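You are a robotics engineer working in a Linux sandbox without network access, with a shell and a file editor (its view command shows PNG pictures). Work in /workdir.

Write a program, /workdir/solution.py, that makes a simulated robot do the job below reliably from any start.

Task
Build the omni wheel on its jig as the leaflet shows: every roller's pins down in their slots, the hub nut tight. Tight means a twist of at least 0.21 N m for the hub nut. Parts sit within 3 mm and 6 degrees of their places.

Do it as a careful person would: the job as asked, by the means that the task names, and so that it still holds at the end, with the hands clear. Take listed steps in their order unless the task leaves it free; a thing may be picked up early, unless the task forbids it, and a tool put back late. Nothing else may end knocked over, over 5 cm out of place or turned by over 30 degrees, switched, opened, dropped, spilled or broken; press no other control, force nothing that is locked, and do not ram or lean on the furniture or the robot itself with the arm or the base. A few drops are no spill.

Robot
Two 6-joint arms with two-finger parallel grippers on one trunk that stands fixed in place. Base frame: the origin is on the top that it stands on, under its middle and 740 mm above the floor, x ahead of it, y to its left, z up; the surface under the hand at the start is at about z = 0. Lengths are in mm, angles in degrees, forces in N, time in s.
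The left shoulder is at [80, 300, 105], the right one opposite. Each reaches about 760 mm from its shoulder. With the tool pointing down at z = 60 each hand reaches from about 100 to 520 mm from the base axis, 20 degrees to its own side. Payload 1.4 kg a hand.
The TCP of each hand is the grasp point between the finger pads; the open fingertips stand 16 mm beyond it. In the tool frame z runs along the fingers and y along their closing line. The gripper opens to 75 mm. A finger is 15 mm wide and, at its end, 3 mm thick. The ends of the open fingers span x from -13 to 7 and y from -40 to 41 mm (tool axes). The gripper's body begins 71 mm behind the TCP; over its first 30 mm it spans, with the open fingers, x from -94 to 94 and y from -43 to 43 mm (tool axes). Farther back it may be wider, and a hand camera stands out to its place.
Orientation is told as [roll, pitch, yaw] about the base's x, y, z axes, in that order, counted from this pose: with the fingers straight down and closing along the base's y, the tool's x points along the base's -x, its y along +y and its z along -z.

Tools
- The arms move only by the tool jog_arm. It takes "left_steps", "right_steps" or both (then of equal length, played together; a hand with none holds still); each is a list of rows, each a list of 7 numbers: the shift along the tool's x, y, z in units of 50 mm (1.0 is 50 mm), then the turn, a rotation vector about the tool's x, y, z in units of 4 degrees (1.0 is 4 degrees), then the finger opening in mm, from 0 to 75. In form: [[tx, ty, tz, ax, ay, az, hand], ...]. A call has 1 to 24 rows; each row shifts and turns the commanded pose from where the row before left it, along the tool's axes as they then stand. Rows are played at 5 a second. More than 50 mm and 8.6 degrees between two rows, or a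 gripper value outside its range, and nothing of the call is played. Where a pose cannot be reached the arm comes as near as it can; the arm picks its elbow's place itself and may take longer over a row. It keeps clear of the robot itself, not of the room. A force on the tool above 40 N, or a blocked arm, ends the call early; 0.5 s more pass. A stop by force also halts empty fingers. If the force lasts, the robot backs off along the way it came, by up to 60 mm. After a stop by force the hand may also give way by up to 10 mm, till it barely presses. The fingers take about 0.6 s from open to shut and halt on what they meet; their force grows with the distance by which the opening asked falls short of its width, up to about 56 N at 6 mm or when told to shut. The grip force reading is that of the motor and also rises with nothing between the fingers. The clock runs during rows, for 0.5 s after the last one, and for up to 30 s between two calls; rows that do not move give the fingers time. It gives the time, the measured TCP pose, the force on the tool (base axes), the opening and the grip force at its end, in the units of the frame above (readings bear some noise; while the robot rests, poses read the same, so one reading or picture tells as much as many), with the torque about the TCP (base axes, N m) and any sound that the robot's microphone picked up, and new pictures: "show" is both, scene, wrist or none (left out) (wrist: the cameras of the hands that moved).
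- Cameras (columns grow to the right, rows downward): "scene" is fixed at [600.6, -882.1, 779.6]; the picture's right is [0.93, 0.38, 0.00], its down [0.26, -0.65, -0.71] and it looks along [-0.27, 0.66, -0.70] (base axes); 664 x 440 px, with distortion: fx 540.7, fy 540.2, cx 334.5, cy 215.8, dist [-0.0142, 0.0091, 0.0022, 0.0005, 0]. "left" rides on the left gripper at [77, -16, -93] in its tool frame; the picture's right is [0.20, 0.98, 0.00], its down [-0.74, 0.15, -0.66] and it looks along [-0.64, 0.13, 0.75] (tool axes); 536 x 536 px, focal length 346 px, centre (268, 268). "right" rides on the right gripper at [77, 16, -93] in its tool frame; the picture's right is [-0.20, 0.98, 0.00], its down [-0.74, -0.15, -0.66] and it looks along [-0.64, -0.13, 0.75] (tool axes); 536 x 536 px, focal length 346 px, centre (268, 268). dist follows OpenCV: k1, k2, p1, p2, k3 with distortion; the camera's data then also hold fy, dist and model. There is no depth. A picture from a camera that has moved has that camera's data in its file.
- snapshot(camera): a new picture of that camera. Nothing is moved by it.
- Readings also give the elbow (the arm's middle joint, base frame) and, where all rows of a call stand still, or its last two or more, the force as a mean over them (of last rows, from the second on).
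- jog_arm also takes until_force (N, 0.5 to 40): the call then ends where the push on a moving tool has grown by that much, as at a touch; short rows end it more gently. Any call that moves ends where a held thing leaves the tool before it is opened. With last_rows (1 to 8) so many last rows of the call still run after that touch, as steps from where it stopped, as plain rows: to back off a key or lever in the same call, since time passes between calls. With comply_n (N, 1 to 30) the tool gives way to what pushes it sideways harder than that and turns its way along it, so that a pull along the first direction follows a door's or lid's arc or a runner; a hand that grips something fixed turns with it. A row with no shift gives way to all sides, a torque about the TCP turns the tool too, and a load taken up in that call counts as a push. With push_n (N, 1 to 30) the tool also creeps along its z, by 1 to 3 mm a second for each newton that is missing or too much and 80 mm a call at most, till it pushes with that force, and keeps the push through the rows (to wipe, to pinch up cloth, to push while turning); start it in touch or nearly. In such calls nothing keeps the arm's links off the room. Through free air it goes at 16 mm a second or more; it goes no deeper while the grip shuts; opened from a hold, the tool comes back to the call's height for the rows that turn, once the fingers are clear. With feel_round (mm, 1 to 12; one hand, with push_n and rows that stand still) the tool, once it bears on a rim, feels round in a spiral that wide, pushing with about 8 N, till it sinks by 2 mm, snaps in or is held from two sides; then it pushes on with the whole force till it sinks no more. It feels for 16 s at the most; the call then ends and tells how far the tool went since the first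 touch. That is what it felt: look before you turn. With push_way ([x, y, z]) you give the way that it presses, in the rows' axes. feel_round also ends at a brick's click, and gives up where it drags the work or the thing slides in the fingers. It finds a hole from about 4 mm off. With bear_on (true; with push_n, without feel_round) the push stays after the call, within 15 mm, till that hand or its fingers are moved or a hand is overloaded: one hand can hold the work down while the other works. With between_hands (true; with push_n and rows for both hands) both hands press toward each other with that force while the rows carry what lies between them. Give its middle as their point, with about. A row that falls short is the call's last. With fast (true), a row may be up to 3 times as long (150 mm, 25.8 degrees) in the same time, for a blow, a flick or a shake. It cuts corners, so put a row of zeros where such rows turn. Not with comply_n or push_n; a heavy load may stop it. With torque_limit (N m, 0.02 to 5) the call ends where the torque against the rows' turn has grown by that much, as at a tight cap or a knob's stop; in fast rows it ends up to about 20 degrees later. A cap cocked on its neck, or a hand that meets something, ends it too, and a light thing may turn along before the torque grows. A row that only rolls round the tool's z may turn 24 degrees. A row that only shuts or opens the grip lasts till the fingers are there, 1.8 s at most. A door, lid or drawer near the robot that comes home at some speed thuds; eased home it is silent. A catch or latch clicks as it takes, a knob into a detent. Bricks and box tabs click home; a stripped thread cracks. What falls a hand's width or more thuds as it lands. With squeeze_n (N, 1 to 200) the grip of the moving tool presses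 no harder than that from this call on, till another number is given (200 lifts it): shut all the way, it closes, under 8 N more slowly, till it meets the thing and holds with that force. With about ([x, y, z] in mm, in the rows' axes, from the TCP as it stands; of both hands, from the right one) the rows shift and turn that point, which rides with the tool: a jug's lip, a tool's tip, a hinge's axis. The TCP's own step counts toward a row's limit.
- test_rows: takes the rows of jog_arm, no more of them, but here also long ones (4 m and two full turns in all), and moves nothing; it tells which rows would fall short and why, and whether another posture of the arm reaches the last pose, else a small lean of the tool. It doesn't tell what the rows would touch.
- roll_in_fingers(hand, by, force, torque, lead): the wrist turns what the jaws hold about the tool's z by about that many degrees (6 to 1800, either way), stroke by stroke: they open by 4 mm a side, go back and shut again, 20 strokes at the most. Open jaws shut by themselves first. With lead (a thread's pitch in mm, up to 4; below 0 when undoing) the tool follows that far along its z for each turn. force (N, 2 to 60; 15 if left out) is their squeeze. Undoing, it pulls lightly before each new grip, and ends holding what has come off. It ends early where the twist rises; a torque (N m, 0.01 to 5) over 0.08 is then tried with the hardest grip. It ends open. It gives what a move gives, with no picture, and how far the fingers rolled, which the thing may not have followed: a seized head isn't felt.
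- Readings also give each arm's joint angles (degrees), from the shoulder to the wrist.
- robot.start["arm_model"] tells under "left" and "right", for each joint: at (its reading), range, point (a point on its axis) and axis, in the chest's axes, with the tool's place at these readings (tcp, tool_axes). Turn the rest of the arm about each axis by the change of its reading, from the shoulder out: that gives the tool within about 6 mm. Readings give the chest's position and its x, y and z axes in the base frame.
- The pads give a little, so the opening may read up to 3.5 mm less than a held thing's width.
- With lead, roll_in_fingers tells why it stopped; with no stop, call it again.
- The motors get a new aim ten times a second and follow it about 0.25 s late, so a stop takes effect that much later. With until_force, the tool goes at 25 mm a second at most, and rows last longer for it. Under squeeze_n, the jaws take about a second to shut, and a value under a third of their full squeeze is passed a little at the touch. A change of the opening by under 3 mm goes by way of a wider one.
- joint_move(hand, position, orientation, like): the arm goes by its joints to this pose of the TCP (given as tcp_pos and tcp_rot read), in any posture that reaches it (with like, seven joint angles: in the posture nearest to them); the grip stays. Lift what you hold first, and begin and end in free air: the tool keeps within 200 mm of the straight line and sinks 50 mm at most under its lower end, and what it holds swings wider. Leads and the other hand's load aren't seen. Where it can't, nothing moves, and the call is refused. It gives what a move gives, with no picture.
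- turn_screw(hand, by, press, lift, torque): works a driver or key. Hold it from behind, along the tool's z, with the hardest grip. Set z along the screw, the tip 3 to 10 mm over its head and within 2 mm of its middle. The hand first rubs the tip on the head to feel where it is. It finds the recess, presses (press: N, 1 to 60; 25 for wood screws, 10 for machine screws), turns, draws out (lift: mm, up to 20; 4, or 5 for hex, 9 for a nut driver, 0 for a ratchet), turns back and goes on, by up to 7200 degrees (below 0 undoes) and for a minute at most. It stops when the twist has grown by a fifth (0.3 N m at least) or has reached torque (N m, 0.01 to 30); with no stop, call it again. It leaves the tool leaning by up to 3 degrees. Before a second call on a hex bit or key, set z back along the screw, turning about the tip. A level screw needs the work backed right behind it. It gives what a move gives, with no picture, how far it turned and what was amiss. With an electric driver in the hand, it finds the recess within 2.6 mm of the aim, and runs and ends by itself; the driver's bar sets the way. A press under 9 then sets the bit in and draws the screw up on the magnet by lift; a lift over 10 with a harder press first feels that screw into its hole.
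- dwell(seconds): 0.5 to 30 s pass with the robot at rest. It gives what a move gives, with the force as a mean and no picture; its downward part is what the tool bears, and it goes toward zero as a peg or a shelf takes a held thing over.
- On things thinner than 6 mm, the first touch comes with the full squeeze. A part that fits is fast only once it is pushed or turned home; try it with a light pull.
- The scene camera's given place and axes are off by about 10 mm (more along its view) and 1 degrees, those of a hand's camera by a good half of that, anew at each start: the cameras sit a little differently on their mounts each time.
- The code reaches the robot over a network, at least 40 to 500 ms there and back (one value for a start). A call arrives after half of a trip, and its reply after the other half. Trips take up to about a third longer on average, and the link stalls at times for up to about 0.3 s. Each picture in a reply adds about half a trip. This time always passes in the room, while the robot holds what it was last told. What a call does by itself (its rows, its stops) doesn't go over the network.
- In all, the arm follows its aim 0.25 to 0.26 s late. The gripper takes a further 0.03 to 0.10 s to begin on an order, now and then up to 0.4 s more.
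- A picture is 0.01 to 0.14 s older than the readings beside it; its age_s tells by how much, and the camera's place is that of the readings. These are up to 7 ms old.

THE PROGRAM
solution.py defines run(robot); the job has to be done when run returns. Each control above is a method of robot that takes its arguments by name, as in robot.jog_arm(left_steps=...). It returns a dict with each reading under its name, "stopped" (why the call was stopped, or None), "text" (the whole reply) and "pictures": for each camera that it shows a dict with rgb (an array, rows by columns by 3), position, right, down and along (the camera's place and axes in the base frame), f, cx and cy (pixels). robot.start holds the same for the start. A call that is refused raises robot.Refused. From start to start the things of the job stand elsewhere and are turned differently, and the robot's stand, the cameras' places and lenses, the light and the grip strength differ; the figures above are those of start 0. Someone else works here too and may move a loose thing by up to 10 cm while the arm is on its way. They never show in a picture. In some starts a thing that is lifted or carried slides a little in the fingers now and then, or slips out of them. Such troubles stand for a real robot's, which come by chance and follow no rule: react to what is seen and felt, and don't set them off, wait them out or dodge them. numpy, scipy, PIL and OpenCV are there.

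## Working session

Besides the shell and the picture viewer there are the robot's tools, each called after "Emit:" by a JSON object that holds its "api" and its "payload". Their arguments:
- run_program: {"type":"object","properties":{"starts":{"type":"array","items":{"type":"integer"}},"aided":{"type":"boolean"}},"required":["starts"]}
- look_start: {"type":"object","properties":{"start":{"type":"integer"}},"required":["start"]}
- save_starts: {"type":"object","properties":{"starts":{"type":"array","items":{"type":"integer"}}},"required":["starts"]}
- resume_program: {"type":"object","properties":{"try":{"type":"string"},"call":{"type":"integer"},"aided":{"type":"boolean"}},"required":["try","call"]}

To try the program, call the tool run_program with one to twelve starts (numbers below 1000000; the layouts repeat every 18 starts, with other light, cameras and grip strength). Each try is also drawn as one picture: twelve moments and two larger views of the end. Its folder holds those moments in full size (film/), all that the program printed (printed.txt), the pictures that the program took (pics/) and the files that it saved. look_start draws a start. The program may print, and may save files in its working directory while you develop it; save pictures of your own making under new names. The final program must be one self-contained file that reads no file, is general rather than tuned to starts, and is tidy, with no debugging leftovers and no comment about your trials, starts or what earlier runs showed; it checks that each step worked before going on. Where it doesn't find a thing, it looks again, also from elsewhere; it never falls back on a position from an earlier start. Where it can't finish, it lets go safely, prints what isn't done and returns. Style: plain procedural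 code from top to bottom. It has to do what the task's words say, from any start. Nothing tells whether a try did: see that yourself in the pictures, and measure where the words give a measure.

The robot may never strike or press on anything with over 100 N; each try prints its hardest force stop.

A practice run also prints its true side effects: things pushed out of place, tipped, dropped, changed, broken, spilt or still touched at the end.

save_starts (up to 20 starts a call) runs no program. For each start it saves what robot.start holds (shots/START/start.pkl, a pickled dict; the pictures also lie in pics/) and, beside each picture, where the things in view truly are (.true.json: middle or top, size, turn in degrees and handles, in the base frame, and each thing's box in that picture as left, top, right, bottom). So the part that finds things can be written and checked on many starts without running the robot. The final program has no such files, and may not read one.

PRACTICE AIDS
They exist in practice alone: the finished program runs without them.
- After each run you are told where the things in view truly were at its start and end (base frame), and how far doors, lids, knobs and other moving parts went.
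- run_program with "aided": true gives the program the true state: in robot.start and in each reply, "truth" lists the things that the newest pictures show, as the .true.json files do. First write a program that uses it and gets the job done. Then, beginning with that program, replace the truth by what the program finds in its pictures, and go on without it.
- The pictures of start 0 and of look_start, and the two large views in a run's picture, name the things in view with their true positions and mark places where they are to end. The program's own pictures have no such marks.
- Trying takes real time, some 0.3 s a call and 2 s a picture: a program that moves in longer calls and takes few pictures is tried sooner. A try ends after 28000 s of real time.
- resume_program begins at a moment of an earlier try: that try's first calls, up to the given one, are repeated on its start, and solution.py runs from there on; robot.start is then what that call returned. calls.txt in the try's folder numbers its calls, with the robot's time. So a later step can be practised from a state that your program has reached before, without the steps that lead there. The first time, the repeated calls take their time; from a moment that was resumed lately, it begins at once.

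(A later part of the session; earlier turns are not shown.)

Emit:
{"api": "run_program", "payload": {"starts": [288,292,285,294,295,296,303,298,300,301,305,321]}}

```text
start 288: the program ran to its end; ended at 1029 s after 534 calls; force stops 0; side effects: none; picture: runs/048_start288/film.png
truly, at the start (base frame, mm): middle spoke plate middle [311.0, -1.0, 16.0], turned 127.0 degrees; cover plate middle [575.0, -194.0, 10.0], turned -48.0 degrees; roller middle [183.0, -127.0, 16.0], turned -47.0 degrees; roller middle [215.0, -161.0, 16.0], turned -47.0 degrees; roller middle [246.0, -195.0, 16.0], turned -47.0 degrees; roller middle [277.0, -229.0, 16.0], turned -47.0 degrees; roller middle [308.0, -262.0, 16.0], turned -47.0 degrees; roller middle [463.0, -328.0, 16.0], turned -32.0 degrees; roller middle [502.0, -352.0, 16.0], turned -32.0 degrees; roller middle [541.0, -376.0, 16.0], turned -32.0 degrees; roller middle [580.0, -400.0, 16.0], turned -32.0 degrees; roller middle [619.0, -425.0, 16.0], turned -32.0 degrees; hub nut middle [614.0, -293.0, 8.0], turned 165.0 degrees; wheel hub middle [416.0, -147.0, 72.0], turned -45.0 degrees; roller holder middle [541.0, -376.0, 9.0], turned -32.0 degrees; roller holder middle [246.0, -195.0, 9.0], turned -47.0 degrees
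truly, at the end (base frame, mm): middle spoke plate middle [417.0, -149.0, 70.0], turned 94.0 degrees; cover plate middle [418.0, -150.0, 88.0], turned -50.0 degrees; roller middle [449.0, -186.0, 51.0], turned -50.0 degrees; roller middle [421.0, -197.0, 75.0], turned -86.0 degrees; roller middle [392.0, -190.0, 51.0], turned -122.0 degrees; roller middle [372.0, -167.0, 75.0], turned -158.0 degrees; roller middle [464.0, -160.0, 75.0], turned -14.0 degrees; roller middle [386.0, -111.0, 75.0], turned 130.0 degrees; roller middle [443.0, -107.0, 75.0], turned 58.0 degrees; hub nut middle [417.0, -148.0, 105.0], turned 150.0 degrees; roller holder middle [247.0, -195.0, 9.0], turned -47.0 degrees; leaflet middle [582.0, 113.0, 133.0], turned -42.0 degrees
The wheel is built; the nut took a twist of 0.47 N m.

start 292: the program ran to its end; ended at 968 s after 527 calls; force stops 0; side effects: none; picture: runs/048_start292/film.png
truly, at the start (base frame, mm): middle spoke plate middle [533.0, 236.0, 16.0], turned -132.0 degrees; cover plate middle [385.0, -28.0, 10.0], turned 135.0 degrees; roller middle [465.0, 409.0, 16.0], turned -121.0 degrees; roller middle [441.0, 369.0, 16.0], turned -121.0 degrees; roller middle [418.0, 330.0, 16.0], turned -121.0 degrees; roller middle [394.0, 290.0, 16.0], turned -121.0 degrees; roller middle [371.0, 251.0, 16.0], turned -121.0 degrees; roller middle [288.0, 53.0, 16.0], turned -130.0 degrees; roller middle [258.0, 18.0, 16.0], turned -130.0 degrees; roller middle [228.0, -17.0, 16.0], turned -130.0 degrees; roller middle [199.0, -52.0, 16.0], turned -130.0 degrees; roller middle [169.0, -88.0, 16.0], turned -130.0 degrees; hub nut middle [162.0, -191.0, 8.0], turned -25.0 degrees; roller holder middle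 [418.0, 330.0, 9.0], turned -121.0 degrees; wheel hub middle [383.0, 114.0, 72.0], turned -135.0 degrees; leaflet middle [541.0, -153.0, 133.0], turned -131.0 degrees
truly, at the end (base frame, mm): middle spoke plate middle [381.0, 113.0, 70.0], turned -138.0 degrees; cover plate middle [380.0, 114.0, 88.0], turned 150.0 degrees; roller middle [424.0, 89.0, 75.0], turned -30.0 degrees; roller middle [402.0, 69.0, 51.0], turned -65.0 degrees; roller middle [333.0, 108.0, 75.0], turned -174.0 degrees; roller middle [362.0, 158.0, 75.0], turned -66.0 degrees; roller middle [418.0, 146.0, 75.0], turned -138.0 degrees; roller middle [371.0, 66.0, 75.0], turned -102.0 degrees; roller middle [345.0, 80.0, 51.0], turned -137.0 degrees; roller middle [340.0, 137.0, 51.0], turned 151.0 degrees; roller middle [392.0, 161.0, 51.0], turned -102.0 degrees; roller middle [430.0, 119.0, 51.0], turned -173.0 degrees; hub nut middle [382.0, 113.0, 105.0], turned -16.0 degrees; roller holder middle [418.0, 330.0, 9.0], turned -121.0 degrees; leaflet middle [541.0, -153.0, 133.0], turned -131.0 degrees; roller holder middle [229.0, -17.0, 9.0], turned -130.0 degrees
The wheel is built; the nut took a twist of 0.48 N m.

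start 285: the program ran to its end; ended at 1512 s after 816 calls; force stops 0; side effects: none; picture: runs/048_start285/film.png
truly, at the start (base frame, mm): middle spoke plate middle [232.0, 141.0, 16.0], turned 35.0 degrees; cover plate middle [481.0, 142.0, 10.0], turned 95.0 degrees; roller middle [199.0, -67.0, 16.0], turned -22.0 degrees; roller middle [241.0, -84.0, 16.0], turned -22.0 degrees; roller middle [284.0, -101.0, 16.0], turned -22.0 degrees; roller middle [327.0, -119.0, 16.0], turned -22.0 degrees; roller middle [369.0, -136.0, 16.0], turned -22.0 degrees; roller middle [467.0, -136.0, 16.0], turned 11.0 degrees; roller middle [512.0, -127.0, 16.0], turned 11.0 degrees; roller middle [557.0, -119.0, 16.0], turned 11.0 degrees; roller middle [603.0, -110.0, 16.0], turned 11.0 degrees; roller middle [648.0, -101.0, 16.0], turned 11.0 degrees; hub nut middle [742.0, 240.0, 8.0], turned -52.0 degrees; leaflet middle [400.0, 355.0, 133.0], turned -3.0 degrees; wheel hub middle [399.0, 40.0, 72.0], turned 0.0 degrees; roller holder middle [284.0, -101.0, 9.0], turned -22.0 degrees
truly, at the end (base frame, mm): middle spoke plate middle [400.0, 40.0, 70.0], turned 69.0 degrees; cover plate middle [400.0, 41.0, 88.0], turned 69.0 degrees; roller middle [388.0, 87.0, 75.0], turned 105.0 degrees; roller middle [362.0, 71.0, 51.0], turned 141.0 degrees; roller middle [449.0, 37.0, 51.0], turned -3.0 degrees; roller middle [418.0, 85.0, 51.0], turned 69.0 degrees; roller middle [382.0, -6.0, 75.0], turned 69.0 degrees; roller middle [359.0, 13.0, 51.0], turned -147.0 degrees; roller middle [437.0, 9.0, 75.0], turned -39.0 degrees; roller middle [412.0, -7.0, 51.0], turned -75.0 degrees; roller middle [351.0, 43.0, 75.0], turned -4.0 degrees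; roller middle [441.0, 66.0, 75.0], turned 32.0 degrees; hub nut middle [400.0, 40.0, 105.0], turned 154.0 degrees; leaflet middle [400.0, 355.0, 133.0], turned -3.0 degrees; wheel hub middle [398.0, 40.0, 72.0], turned -3.0 degrees; roller holder middle [287.0, -103.0, 9.0], turned -22.0 degrees
The wheel is built; the nut took a twist of 0.54 N m.

start 294: the program ran to its end; ended at 1065 s after 521 calls; force stops 0; side effects: none; picture: runs/048_start294/film.png
truly, at the start (base frame, mm): middle spoke plate middle [291.0, 9.0, 16.0], turned -48.0 degrees; cover plate middle [553.0, -262.0, 10.0], turned 21.0 degrees; roller middle [101.0, -12.0, 16.0], turned -38.0 degrees; roller middle [137.0, -40.0, 16.0], turned -38.0 degrees; roller middle [173.0, -68.0, 16.0], turned -38.0 degrees; roller middle [210.0, -96.0, 16.0], turned -38.0 degrees; roller middle [246.0, -124.0, 16.0], turned -38.0 degrees; roller middle [301.0, -306.0, 16.0], turned -36.0 degrees; roller middle [339.0, -332.0, 16.0], turned -36.0 degrees; roller middle [376.0, -359.0, 16.0], turned -36.0 degrees; roller middle [413.0, -386.0, 16.0], turned -36.0 degrees; roller middle [451.0, -413.0, 16.0], turned -36.0 degrees; hub nut middle [458.0, -501.0, 8.0], turned 125.0 degrees; wheel hub middle [381.0, -183.0, 72.0], turned -45.0 degrees; roller holder middle [376.0, -359.0, 9.0], turned -36.0 degrees; roller holder middle [173.0, -68.0, 9.0], turned -38.0 degrees
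truly, at the end (base frame, mm): middle spoke plate middle [382.0, -184.0, 70.0], turned -120.0 degrees; cover plate middle [383.0, -184.0, 88.0], turned 24.0 degrees; roller middle [350.0, -147.0, 75.0], turned -48.0 degrees; roller middle [337.0, -204.0, 75.0], turned -156.0 degrees; roller middle [407.0, -142.0, 75.0], turned -121.0 degrees; roller middle [386.0, -233.0, 75.0], turned -85.0 degrees; roller middle [357.0, -226.0, 51.0], turned -120.0 degrees; roller middle [334.0, -173.0, 51.0], turned -12.0 degrees; roller middle [430.0, -195.0, 75.0], turned 167.0 degrees; roller middle [415.0, -220.0, 51.0], turned -48.0 degrees; hub nut middle [382.0, -184.0, 105.0], turned 138.0 degrees; roller holder middle [377.0, -360.0, 9.0], turned -36.0 degrees; roller holder middle [174.0, -68.0, 9.0], turned -37.0 degrees; leaflet middle [579.0, 47.0, 133.0], turned -45.0 degrees; wheel hub middle [381.0, -183.0, 72.0], turned -48.0 degrees
The wheel is built; the nut took a twist of 0.50 N m.

start 295: the program ran to its end; ended at 1020 s after 477 calls; force stops 0; side effects: omni hub tipped; omni hub was pushed out of place; picture: runs/048_start295/film.png
truly, at the start (base frame, mm): middle spoke plate middle [549.0, 195.0, 16.0], turned -116.0 degrees; cover plate middle [280.0, -105.0, 10.0], turned -159.0 degrees; roller middle [421.0, 345.0, 16.0], turned -138.0 degrees; roller middle [387.0, 314.0, 16.0], turned -138.0 degrees; roller middle [353.0, 283.0, 16.0], turned -138.0 degrees; roller middle [319.0, 252.0, 16.0], turned -138.0 degrees; roller middle [285.0, 221.0, 16.0], turned -138.0 degrees; roller middle [242.0, 52.0, 16.0], turned -146.0 degrees; roller middle [204.0, 26.0, 16.0], turned -146.0 degrees; roller middle [166.0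, 0.0, 16.0], turned -146.0 degrees; roller middle [128.0, -26.0, 16.0], turned -146.0 degrees; roller middle [90.0, -52.0, 16.0], turned -146.0 degrees; hub nut middle [6.0, -103.0, 8.0], turned 21.0 degrees; roller holder middle [353.0, 283.0, 9.0], turned -138.0 degrees; wheel hub middle [383.0, 114.0, 72.0], turned -135.0 degrees; leaflet middle [526.0, -152.0, 133.0], turned -134.0 degrees
truly, at the end (base frame, mm): middle spoke plate middle [372.0, 161.0, 72.0], turned -159.0 degrees; cover plate middle [368.0, 175.0, 81.0], turned -159.0 degrees; roller middle [340.0, 159.0, 30.0], turned 159.0 degrees; roller middle [406.0, 151.0, 105.0], turned -22.0 degrees; roller middle [331.0, 128.0, 78.0], turned -159.0 degrees; roller middle [323.0, 163.0, 64.0], turned -178.0 degrees; roller middle [414.0, 181.0, 57.0], turned -159.0 degrees; roller middle [422.0, 147.0, 71.0], turned -178.0 degrees; roller middle [382.0, 121.0, 104.0], turned -71.0 degrees; roller middle [349.0, 140.0, 109.0], turned -123.0 degrees; roller middle [363.0, 189.0, 32.0], turned -72.0 degrees; hub nut middle [469.0, 259.0, 8.0], turned -45.0 degrees; roller holder middle [354.0, 285.0, 9.0], turned -138.0 degrees; leaflet middle [527.0, -152.0, 133.0], turned -134.0 degrees; wheel hub middle [373.0, 162.0, 72.0], turned -159.0 degrees
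Not finished: the nut is out of reach or does not go onto the shaft. Still to mount: 0 rollers and no plate; the nut is not tight.

start 296: the program ran to its end; ended at 910 s after 483 calls; force stops 0; side effects: none; picture: runs/048_start296/film.png
truly, at the start (base frame, mm): middle spoke plate middle [288.0, -33.0, 16.0], turned 55.0 degrees; cover plate middle [527.0, -196.0, 10.0], turned 144.0 degrees; roller middle [117.0, -51.0, 16.0], turned -75.0 degrees; roller middle [129.0, -96.0, 16.0], turned -75.0 degrees; roller middle [141.0, -140.0, 16.0], turned -75.0 degrees; roller middle [153.0, -185.0, 16.0], turned -75.0 degrees; roller middle [166.0, -229.0, 16.0], turned -75.0 degrees; roller middle [447.0, -304.0, 16.0], turned -40.0 degrees; roller middle [483.0, -333.0, 16.0], turned -40.0 degrees; roller middle [518.0, -362.0, 16.0], turned -40.0 degrees; roller middle [554.0, -392.0, 16.0], turned -40.0 degrees; roller middle [589.0, -421.0, 16.0], turned -40.0 degrees; hub nut middle [344.0, -316.0, 8.0], turned 124.0 degrees; wheel hub middle [381.0, -183.0, 72.0], turned -45.0 degrees; roller holder middle [518.0, -362.0, 9.0], turned -40.0 degrees; roller holder middle [141.0, -140.0, 9.0], turned -75.0 degrees
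truly, at the end (base frame, mm): middle spoke plate middle [382.0, -184.0, 70.0], turned 23.0 degrees; cover plate middle [382.0, -183.0, 88.0], turned 95.0 degrees; roller middle [350.0, -148.0, 75.0], turned -49.0 degrees; roller middle [427.0, -165.0, 51.0], turned 23.0 degrees; roller middle [429.0, -195.0, 75.0], turned -13.0 degrees; roller middle [386.0, -233.0, 75.0], turned -85.0 degrees; roller middle [337.0, -203.0, 75.0], turned 23.0 degrees; roller middle [357.0, -226.0, 51.0], turned -121.0 degrees; roller middle [334.0, -173.0, 51.0], turned -12.0 degrees; roller middle [407.0, -142.0, 75.0], turned -121.0 degrees; roller middle [378.0, -135.0, 51.0], turned 95.0 degrees; hub nut middle [382.0, -184.0, 105.0], turned -143.0 degrees; roller holder middle [142.0, -140.0, 9.0], turned -74.0 degrees; leaflet middle [625.0, -1.0, 133.0], turned -43.0 degrees; wheel hub middle [381.0, -183.0, 72.0], turned -49.0 degrees
The wheel is built; the nut took a twist of 0.49 N m.

start 303: the program ran to its end; ended at 1145 s after 604 calls; force stops 0; side effects: none; picture: runs/048_start303/film.png
truly, at the start (base frame, mm): middle spoke plate middle [232.0, 141.0, 16.0], turned 35.0 degrees; cover plate middle [481.0, 142.0, 10.0], turned 95.0 degrees; roller middle [199.0, -67.0, 16.0], turned -22.0 degrees; roller middle [241.0, -84.0, 16.0], turned -22.0 degrees; roller middle [284.0, -101.0, 16.0], turned -22.0 degrees; roller middle [327.0, -119.0, 16.0], turned -22.0 degrees; roller middle [369.0, -136.0, 16.0], turned -22.0 degrees; roller middle [467.0, -136.0, 16.0], turned 11.0 degrees; roller middle [512.0, -127.0, 16.0], turned 11.0 degrees; roller middle [557.0, -119.0, 16.0], turned 11.0 degrees; roller middle [603.0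, -110.0, 16.0], turned 11.0 degrees; roller middle [648.0, -101.0, 16.0], turned 11.0 degrees; hub nut middle [742.0, 240.0, 8.0], turned -52.0 degrees; leaflet middle [400.0, 355.0, 133.0], turned -3.0 degrees; wheel hub middle [399.0, 40.0, 72.0], turned 0.0 degrees; roller holder middle [284.0, -101.0, 9.0], turned -22.0 degrees
truly, at the end (base frame, mm): middle spoke plate middle [400.0, 40.0, 70.0], turned 70.0 degrees; cover plate middle [401.0, 41.0, 88.0], turned 70.0 degrees; roller middle [417.0, 86.0, 51.0], turned 71.0 degrees; roller middle [387.0, 87.0, 75.0], turned 106.0 degrees; roller middle [449.0, 39.0, 51.0], turned -1.0 degrees; roller middle [351.0, 42.0, 75.0], turned -2.0 degrees; roller middle [361.0, 69.0, 51.0], turned -37.0 degrees; roller middle [414.0, -7.0, 51.0], turned -74.0 degrees; roller middle [360.0, 12.0, 51.0], turned -145.0 degrees; roller middle [383.0, -6.0, 75.0], turned 71.0 degrees; roller middle [439.0, 10.0, 75.0], turned -38.0 degrees; roller middle [441.0, 68.0, 75.0], turned 35.0 degrees; hub nut middle [400.0, 40.0, 105.0], turned -137.0 degrees; leaflet middle [400.0, 355.0, 133.0], turned -3.0 degrees; wheel hub middle [399.0, 40.0, 72.0], turned -1.0 degrees; roller holder middle [284.0, -101.0, 9.0], turned -22.0 degrees
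The wheel is built; the nut took a twist of 0.46 N m.

start 298: the program ran to its end; ended at 970 s after 477 calls; force stops 0; side effects: none; picture: runs/048_start298/film.png
truly, at the start (base frame, mm): middle spoke plate middle [553.0, 268.0, 16.0], turned -124.0 degrees; cover plate middle [312.0, -81.0, 10.0], turned -72.0 degrees; roller middle [431.0, 323.0, 16.0], turned -161.0 degrees; roller middle [387.0, 308.0, 16.0], turned -161.0 degrees; roller middle [344.0, 293.0, 16.0], turned -161.0 degrees; roller middle [300.0, 277.0, 16.0], turned -161.0 degrees; roller middle [257.0, 262.0, 16.0], turned -161.0 degrees; roller middle [249.0, 66.0, 16.0], turned -148.0 degrees; roller middle [210.0, 42.0, 16.0], turned -148.0 degrees; roller middle [170.0, 18.0, 16.0], turned -148.0 degrees; roller middle [131.0, -6.0, 16.0], turned -148.0 degrees; roller middle [92.0, -30.0, 16.0], turned -148.0 degrees; hub nut middle [185.0, -212.0, 8.0], turned 151.0 degrees; roller holder middle [344.0, 293.0, 9.0], turned -161.0 degrees; wheel hub middle [383.0, 114.0, 72.0], turned -135.0 degrees; leaflet middle [569.0, -120.0, 133.0], turned -139.0 degrees
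truly, at the end (base frame, mm): middle spoke plate middle [382.0, 113.0, 70.0], turned -137.0 degrees; cover plate middle [383.0, 112.0, 88.0], turned -65.0 degrees; roller middle [333.0, 108.0, 75.0], turned -173.0 degrees; roller middle [339.0, 137.0, 51.0], turned 151.0 degrees; roller middle [346.0, 80.0, 51.0], turned -137.0 degrees; roller middle [430.0, 119.0, 51.0], turned -173.0 degrees; roller middle [403.0, 69.0, 51.0], turned -65.0 degrees; roller middle [417.0, 147.0, 75.0], turned -137.0 degrees; roller middle [372.0, 65.0, 75.0], turned -101.0 degrees; roller middle [391.0, 161.0, 51.0], turned -101.0 degrees; roller middle [361.0, 157.0, 75.0], turned -65.0 degrees; roller middle [424.0, 89.0, 75.0], turned -29.0 degrees; hub nut middle [382.0, 113.0, 105.0], turned 156.0 degrees; roller holder middle [343.0, 292.0, 9.0], turned -160.0 degrees; leaflet middle [569.0, -120.0, 133.0], turned -139.0 degrees; roller holder middle [170.0, 18.0, 9.0], turned -148.0 degrees
The wheel is built; the nut took a twist of 0.56 N m.

start 300: the program ran to its end; ended at 1060 s after 565 calls; force stops 0; side effects: none; picture: runs/048_start300/film.png
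truly, at the start (base frame, mm): middle spoke plate middle [302.0, 20.0, 16.0], turned -59.0 degrees; cover plate middle [642.0, -339.0, 10.0], turned 173.0 degrees; roller middle [170.0, -79.0, 16.0], turned -82.0 degrees; roller middle [176.0, -124.0, 16.0], turned -82.0 degrees; roller middle [183.0, -170.0, 16.0], turned -82.0 degrees; roller middle [189.0, -215.0, 16.0], turned -82.0 degrees; roller middle [195.0, -261.0, 16.0], turned -82.0 degrees; roller middle [362.0, -276.0, 16.0], turned -54.0 degrees; roller middle [389.0, -314.0, 16.0], turned -54.0 degrees; roller middle [416.0, -351.0, 16.0], turned -54.0 degrees; roller middle [443.0, -388.0, 16.0], turned -54.0 degrees; roller middle [470.0, -426.0, 16.0], turned -54.0 degrees; hub nut middle [519.0, -172.0, 8.0], turned -35.0 degrees; roller holder middle [416.0, -351.0, 9.0], turned -54.0 degrees; wheel hub middle [416.0, -147.0, 72.0], turned -45.0 degrees; roller holder middle [183.0, -170.0, 9.0], turned -82.0 degrees
truly, at the end (base frame, mm): middle spoke plate middle [418.0, -148.0, 70.0], turned -119.0 degrees; cover plate middle [417.0, -150.0, 88.0], turned -119.0 degrees; roller middle [369.0, -139.0, 51.0], turned -10.0 degrees; roller middle [424.0, -197.0, 75.0], turned -83.0 degrees; roller middle [374.0, -169.0, 75.0], turned -155.0 degrees; roller middle [465.0, -158.0, 75.0], turned 169.0 degrees; roller middle [451.0, -184.0, 51.0], turned -47.0 degrees; roller middle [441.0, -106.0, 75.0], turned -119.0 degrees; roller middle [394.0, -191.0, 51.0], turned -118.0 degrees; roller middle [384.0, -113.0, 75.0], turned -46.0 degrees; hub nut middle [417.0, -148.0, 105.0], turned -135.0 degrees; roller holder middle [183.0, -170.0, 9.0], turned -82.0 degrees; roller holder middle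 [416.0, -351.0, 9.0], turned -55.0 degrees; wheel hub middle [416.0, -147.0, 72.0], turned -46.0 degrees
The wheel is built; the nut took a twist of 0.50 N m.

start 301: the program ran to its end; ended at 1254 s after 584 calls; force stops 0; side effects: none; picture: runs/048_start301/film.png
truly, at the start (base frame, mm): middle spoke plate middle [370.0, 41.0, 16.0], turned -19.0 degrees; cover plate middle [616.0, -197.0, 10.0], turned -47.0 degrees; roller middle [166.0, 28.0, 16.0], turned -50.0 degrees; roller middle [195.0, -7.0, 16.0], turned -50.0 degrees; roller middle [225.0, -42.0, 16.0], turned -50.0 degrees; roller middle [254.0, -77.0, 16.0], turned -50.0 degrees; roller middle [284.0, -113.0, 16.0], turned -50.0 degrees; roller middle [507.0, -280.0, 16.0], turned -46.0 degrees; roller middle [538.0, -313.0, 16.0], turned -46.0 degrees; roller middle [570.0, -346.0, 16.0], turned -46.0 degrees; roller middle [602.0, -380.0, 16.0], turned -46.0 degrees; roller middle [634.0, -413.0, 16.0], turned -46.0 degrees; hub nut middle [461.0, -373.0, 8.0], turned 43.0 degrees; leaflet middle [602.0, 100.0, 133.0], turned -42.0 degrees; roller holder middle [225.0, -42.0, 9.0], turned -50.0 degrees; roller holder middle [570.0, -346.0, 9.0], turned -46.0 degrees
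truly, at the end (base frame, mm): middle spoke plate middle [417.0, -149.0, 70.0], turned -48.0 degrees; cover plate middle [418.0, -150.0, 88.0], turned -48.0 degrees; roller middle [370.0, -138.0, 51.0], turned -13.0 degrees; roller middle [413.0, -100.0, 51.0], turned -85.0 degrees; roller middle [392.0, -191.0, 51.0], turned -121.0 degrees; roller middle [384.0, -112.0, 75.0], turned -49.0 degrees; roller middle [462.0, -129.0, 51.0], turned 23.0 degrees; roller middle [372.0, -168.0, 75.0], turned -156.0 degrees; roller middle [422.0, -197.0, 75.0], turned -84.0 degrees; roller middle [465.0, -159.0, 75.0], turned -12.0 degrees; roller middle [442.0, -106.0, 75.0], turned -120.0 degrees; hub nut middle [417.0, -149.0, 105.0], turned 33.0 degrees; roller holder middle [226.0, -43.0, 9.0], turned -50.0 degrees; wheel hub middle [416.0, -147.0, 72.0], turned -49.0 degrees; leaflet middle [602.0, 100.0, 133.0], turned -42.0 degrees; roller holder middle [572.0, -348.0, 9.0], turned -46.0 degrees
The wheel is built; the nut took a twist of 0.46 N m.

start 305: the program ran to its end; ended at 1150 s after 505 calls; force stops 0; side effects: none; picture: runs/048_start305/film.png
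truly, at the start (base frame, mm): middle spoke plate middle [528.0, 313.0, 16.0], turned 59.0 degrees; cover plate middle [259.0, -18.0, 10.0], turned 148.0 degrees; roller middle [493.0, 457.0, 16.0], turned -165.0 degrees; roller middle [448.0, 445.0, 16.0], turned -165.0 degrees; roller middle [404.0, 433.0, 16.0], turned -165.0 degrees; roller middle [359.0, 421.0, 16.0], turned -165.0 degrees; roller middle [315.0, 409.0, 16.0], turned -165.0 degrees; roller middle [230.0, 205.0, 16.0], turned -153.0 degrees; roller middle [189.0, 184.0, 16.0], turned -153.0 degrees; roller middle [148.0, 163.0, 16.0], turned -153.0 degrees; roller middle [107.0, 142.0, 16.0], turned -153.0 degrees; roller middle [66.0, 121.0, 16.0], turned -153.0 degrees; hub nut middle [179.0, -171.0, 8.0], turned -97.0 degrees; wheel hub middle [383.0, 185.0, 72.0], turned -135.0 degrees; roller holder middle [404.0, 433.0, 9.0], turned -165.0 degrees; roller holder middle [148.0, 163.0, 9.0], turned -153.0 degrees
truly, at the end (base frame, mm): middle spoke plate middle [382.0, 184.0, 70.0], turned 6.0 degrees; cover plate middle [381.0, 185.0, 88.0], turned 150.0 degrees; roller middle [430.0, 189.0, 51.0], turned 6.0 degrees; roller middle [340.0, 208.0, 51.0], turned 150.0 degrees; roller middle [418.0, 217.0, 75.0], turned 42.0 degrees; roller middle [345.0, 151.0, 51.0], turned 42.0 degrees; roller middle [402.0, 139.0, 51.0], turned -66.0 degrees; roller middle [362.0, 229.0, 75.0], turned -66.0 degrees; roller middle [424.0, 159.0, 75.0], turned -30.0 degrees; roller middle [333.0, 179.0, 75.0], turned -174.0 degrees; roller middle [371.0, 136.0, 75.0], turned -102.0 degrees; hub nut middle [382.0, 184.0, 105.0], turned -94.0 degrees; leaflet middle [557.0, -73.0, 133.0], turned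 -138.0 degrees; roller holder middle [404.0, 433.0, 9.0], turned -165.0 degrees; roller holder middle [150.0, 163.0, 9.0], turned -153.0 degrees
The wheel is built; the nut took a twist of 0.52 N m.

start 321: the program ran to its end; ended at 1039 s after 562 calls; force stops 0; side effects: none; picture: runs/048_start321/film.png
truly, at the start (base frame, mm): middle spoke plate middle [232.0, 141.0, 16.0], turned 35.0 degrees; cover plate middle [481.0, 142.0, 10.0], turned 95.0 degrees; roller middle [199.0, -67.0, 16.0], turned -22.0 degrees; roller middle [241.0, -84.0, 16.0], turned -22.0 degrees; roller middle [284.0, -101.0, 16.0], turned -22.0 degrees; roller middle [327.0, -119.0, 16.0], turned -22.0 degrees; roller middle [369.0, -136.0, 16.0], turned -22.0 degrees; roller middle [467.0, -136.0, 16.0], turned 11.0 degrees; roller middle [512.0, -127.0, 16.0], turned 11.0 degrees; roller middle [557.0, -119.0, 16.0], turned 11.0 degrees; roller middle [603.0, -110.0, 16.0], turned 11.0 degrees; roller middle [648.0, -101.0, 16.0], turned 11.0 degrees; hub nut middle [742.0, 240.0, 8.0], turned -52.0 degrees; leaflet middle [400.0, 355.0, 133.0], turned -3.0 degrees; wheel hub middle [399.0, 40.0, 72.0], turned 0.0 degrees; roller holder middle [284.0, -101.0, 9.0], turned -22.0 degrees
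truly, at the end (base frame, mm): middle spoke plate middle [400.0, 40.0, 70.0], turned -2.0 degrees; cover plate middle [400.0, 41.0, 88.0], turned 70.0 degrees; roller middle [387.0, 87.0, 75.0], turned 106.0 degrees; roller middle [413.0, -7.0, 51.0], turned -74.0 degrees; roller middle [362.0, 70.0, 51.0], turned -38.0 degrees; roller middle [359.0, 13.0, 51.0], turned -146.0 degrees; roller middle [439.0, 10.0, 75.0], turned -38.0 degrees; roller middle [351.0, 42.0, 75.0], turned 178.0 degrees; roller middle [383.0, -6.0, 75.0], turned 70.0 degrees; roller middle [441.0, 68.0, 75.0], turned 34.0 degrees; hub nut middle [400.0, 40.0, 105.0], turned -144.0 degrees; leaflet middle [400.0, 355.0, 133.0], turned -3.0 degrees; wheel hub middle [399.0, 40.0, 72.0], turned -2.0 degrees; roller holder middle [285.0, -102.0, 9.0], turned -22.0 degrees; roller holder middle [557.0, -119.0, 9.0], turned 11.0 degrees
The wheel is built; the nut took a twist of 0.66 N m.
```

```bash
cd /workdir; md5sum solution.py runs/048_start295/solution.py; ls runs/048_start295 runs/048_start295/* | head -60; ls runs/048_start295/pics | wc -l; tail -135 runs/048_start295/calls.txt | awk '{printf "%s:%s:%s ",$1,$2,substr($4,1,4)}'
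```

```text
a027b3f4be879760131a71f0f71c85fd  solution.py
a027b3f4be879760131a71f0f71c85fd  runs/048_start295/solution.py
runs/048_start295/calls.txt
runs/048_start295/film.png
runs/048_start295/printed.txt
runs/048_start295/solution.py

runs/048_start295:
calls.txt
film
film.png
pics
printed.txt
solution.py

runs/048_start295/film:
00_0s.png
01_49s.png
02_89s.png
03_136s.png
04_192s.png
05_271s.png
06_339s.png
07_477s.png
08_656s.png
09_852s.png
10_913s.png
11_1020s.png

runs/048_start295/pics:
000_left.json
000_left.png
000_right.json
000_right.png
000_scene.json
000_scene.png
007_scene.json
007_scene.png
010_left.json
010_left.png
012_left.json
012_left.png
015_left.json
015_left.png
017_left.json
017_left.png
020_left.json
020_left.png
022_left.json
022_left.png
027_right.json
027_right.png
029_right.json
029_right.png
032_right.json
032_right.png
034_right.json
034_right.png
037_right.json
037_right.png
041_left.json
041_left.png
378
343:698.8:jog_ 344:702.0:jog_ 345:708.0:jog_ 346:712.5:jog_ 347:712.8:snap 348:715.4:jog_ 349:715.8:snap 350:718.0:jog_ 351:719.9:jog_ 352:721.7:jog_ 353:723.6:jog_ 354:725.8:jog_ 355:727.9:jog_ 356:728.2:snap 357:733.7:jog_ 358:735.4:jog_ 359:737.7:jog_ 360:738.1:snap 361:742.8:jog_ 362:743.2:snap 363:748.1:jog_ 364:748.5:snap 365:753.3:jog_ 366:757.7:jog_ 367:758.0:snap 368:764.0:jog_ 369:765.3:jog_ 370:765.7:snap 371:771.8:jog_ 372:773.2:jog_ 373:773.6:snap 374:780.0:jog_ 375:781.5:jog_ 376:787.2:jog_ 377:789.3:jog_ 378:789.7:snap 379:792.4:jog_ 380:792.8:snap 381:795.2:jog_ 382:797.1:jog_ 383:799.0:jog_ 384:800.9:jog_ 385:802.8:jog_ 386:804.9:jog_ 387:806.8:jog_ 388:807.2:snap 389:810.6:jog_ 390:811.0:snap 391:814.7:jog_ 392:815.1:snap 393:819.2:jog_ 394:819.6:snap 395:823.2:jog_ 396:826.8:jog_ 397:827.2:snap 398:830.6:jog_ 399:832.2:jog_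 400:834.6:jog_ 401:835.0:snap 402:841.1:jog_ 403:841.5:snap 404:846.6:jog_ 405:847.0:snap 406:852.0:jog_ 407:856.5:jog_ 408:856.9:snap 409:863.6:jog_ 410:864.0:snap 411:869.2:jog_ 412:869.6:snap 413:875.3:jog_ 414:879.4:jog_ 415:879.8:snap 416:887.1:jog_ 417:887.4:snap 418:890.2:jog_ 419:890.6:snap 420:892.7:jog_ 421:894.6:jog_ 422:896.5:jog_ 423:898.6:jog_ 424:900.7:jog_ 425:901.1:snap 426:904.9:jog_ 427:905.3:snap 428:909.0:jog_ 429:909.4:snap 430:913.1:jog_ 431:913.5:snap 432:917.0:jog_ 433:921.4:jog_ 434:923.3:jog_ 435:923.7:snap 436:927.3:jog_ 437:929.0:jog_ 438:931.2:jog_ 439:931.6:snap 440:936.1:jog_ 441:936.5:snap 442:941.7:jog_ 443:942.1:snap 444:946.2:jog_ 445:946.5:snap 446:951.8:jog_ 447:952.2:snap 448:959.0:jog_ 449:960.3:jog_ 450:960.7:snap 451:963.5:jog_ 452:963.9:snap 453:966.0:jog_ 454:967.9:jog_ 455:970.2:jog_ 456:972.3:jog_ 457:972.7:snap 458:976.7:jog_ 459:977.0:snap 460:980.4:jog_ 461:980.8:snap 462:982.4:snap 463:985.4:jog_ 464:989.3:jog_ 465:991.1:jog_ 466:993.0:jog_ 467:995.0:jog_ 468:995.3:snap 469:998.7:jog_ 470:1000.4:jog_ 471:1002.7:jog_ 472:1003.1:snap 473:1008.3:jog_ 474:1008.7:snap 475:1013.9:jog_ 476:1014.3:snap 477:1019.4:jog_ 
```

View /workdir/runs/048_start295/film.png

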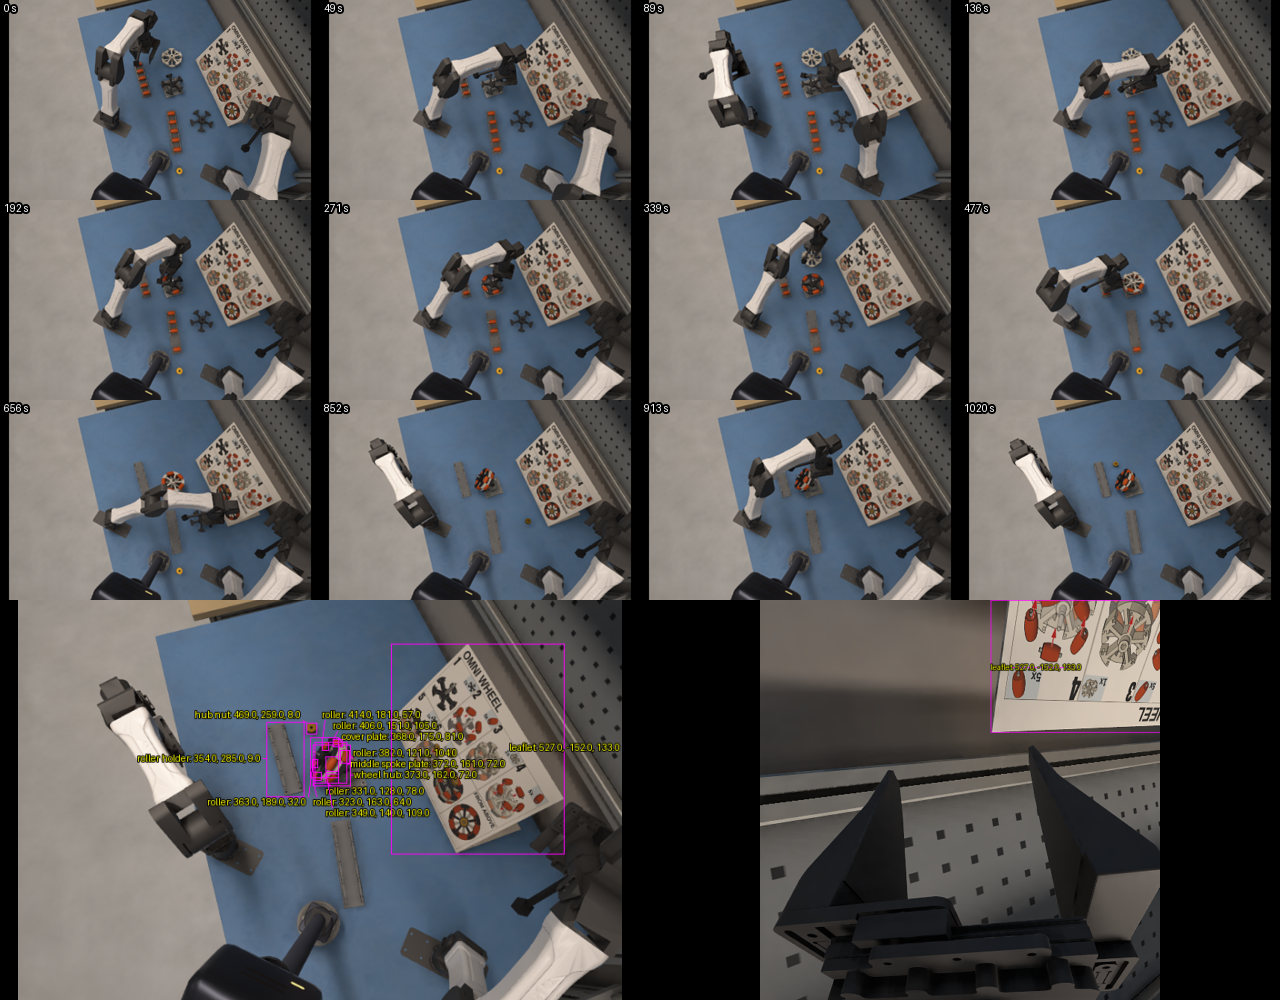

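```bash
cd /workdir; md5sum solution.py runs/048_start295/solution.py; ls runs/048_start295/pics | tail -60; sed -n 330,420p runs/048_start295/calls.txt | cut -c1-200; cat runs/048_start295/printed.txt
```

```text
a027b3f4be879760131a71f0f71c85fd  solution.py
a027b3f4be879760131a71f0f71c85fd  runs/048_start295/solution.py
443_left.json
443_left.png
447_left.json
447_left.png
449_left.json
449_left.png
451_left.json
451_left.png
455_right.json
455_right.png
457_scene.json
457_scene.png
459_right.json
459_right.png
462_left.json
462_left.png
464_left.json
464_left.png
466_left.json
466_left.png
472_left.json
472_left.png
474_left.json
474_left.png
476_left.json
476_left.png
479_left.json
479_left.png
483_left.json
483_left.png
487_left.json
487_left.png
489_left.json
489_left.png
491_left.json
491_left.png
493_left.json
493_left.png
495_left.json
495_left.png
498_left.json
498_left.png
501_left.json
501_left.png
506_left.json
506_left.png
508_left.json
508_left.png
510_left.json
510_left.png
511_left.json
511_left.png
517_left.json
517_left.png
521_left.json
521_left.png
523_left.json
523_left.png
525_left.json
525_left.png
330 671.0 s jog_arm
331 671.4 s snapshot
332 672.1 s snapshot
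333 674.5 s jog_arm
334 674.9 s snapshot
335 678.5 s jog_arm
336 678.8 s snapshot
337 680.8 s jog_arm
338 683.2 s jog_arm
339 683.6 s snapshot
340 689.2 s jog_arm
341 693.5 s jog_arm
342 693.9 s snapshot
343 698.8 s jog_arm
344 702.0 s jog_arm
345 708.0 s jog_arm
346 712.5 s jog_arm
347 712.8 s snapshot
348 715.4 s jog_arm
349 715.8 s snapshot
350 718.0 s jog_arm
351 719.9 s jog_arm
352 721.7 s jog_arm
353 723.6 s jog_arm
354 725.8 s jog_arm
355 727.9 s jog_arm
356 728.2 s snapshot
357 733.7 s jog_arm
358 735.4 s jog_arm
359 737.7 s jog_arm
360 738.1 s snapshot
361 742.8 s jog_arm
362 743.2 s snapshot
363 748.1 s jog_arm
364 748.5 s snapshot
365 753.3 s jog_arm
366 757.7 s jog_arm
367 758.0 s snapshot
368 764.0 s jog_arm
369 765.3 s jog_arm
370 765.7 s snapshot
371 771.8 s jog_arm
372 773.2 s jog_arm
373 773.6 s snapshot
374 780.0 s jog_arm
375 781.5 s jog_arm
376 787.2 s jog_arm
377 789.3 s jog_arm
378 789.7 s snapshot
379 792.4 s jog_arm
380 792.8 s snapshot
381 795.2 s jog_arm
382 797.1 s jog_arm
383 799.0 s jog_arm
384 800.9 s jog_arm
385 802.8 s jog_arm
386 804.9 s jog_arm
387 806.8 s jog_arm
388 807.2 s snapshot
389 810.6 s jog_arm
390 811.0 s snapshot
391 814.7 s jog_arm
392 815.1 s snapshot
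393 819.2 s jog_arm
394 819.6 s snapshot
395 823.2 s jog_arm
396 826.8 s jog_arm
397 827.2 s snapshot
398 830.6 s jog_arm
399 832.2 s jog_arm
400 834.6 s jog_arm
401 835.0 s snapshot
402 841.1 s jog_arm
403 841.5 s snapshot
404 846.6 s jog_arm
405 847.0 s snapshot
406 852.0 s jog_arm
407 856.5 s jog_arm
408 856.9 s snapshot
409 863.6 s jog_arm
410 864.0 s snapshot
411 869.2 s jog_arm
412 869.6 s snapshot
413 875.3 s jog_arm
414 879.4 s jog_arm
415 879.8 s snapshot
416 887.1 s jog_arm
417 887.4 s snapshot
418 890.2 s jog_arm
419 890.6 s snapshot
420 892.7 s jog_arm
Not finished: the nut is out of reach or does not go onto the shaft. Still to mount: 0 rollers and no plate; the nut is not tight.
```

```bash
cd /workdir; python3 - <<'E'
import glob,os
from PIL import Image,ImageDraw
fs=[f for f in sorted(glob.glob('runs/048_start295/pics/*.png')) if 310<=int(os.path.basename(f)[:3])<=412]
print([os.path.basename(f) for f in fs])
def sheet(fs,name):
    W=320;cols=5;rows=(len(fs)+cols-1)//cols
    S=Image.new('RGB',(W*cols,W*rows))
    for i,f in enumerate(fs):
        im=Image.open(f).convert('RGB');im.thumbnail((W,W));d=ImageDraw.Draw(im);d.rectangle((0,0,110,14),fill='black');d.text((2,1),os.path.basename(f),fill='yellow')
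        S.paste(im,((i%cols)*W,(i//cols)*W))
    S.save(name)
sheet(fs[:20],'w/a.png');sheet(fs[20:],'w/b.png')
E
```

```text
['311_left.png', '313_left.png', '315_left.png', '317_left.png', '321_left.png', '323_left.png', '325_left.png', '330_left.png', '332_left.png', '335_left.png', '337_left.png', '339_left.png', '341_left.png', '343_left.png', '346_left.png', '348_left.png', '350_left.png', '355_right.png', '360_left.png', '362_left.png', '368_left.png', '370_left.png', '372_left.png', '374_left.png', '375_left.png', '377_left.png', '379_left.png', '382_left.png', '386_right.png', '391_left.png', '393_left.png', '400_left.png', '405_left.png', '407_left.png', '409_left.png', '412_right.png']
```

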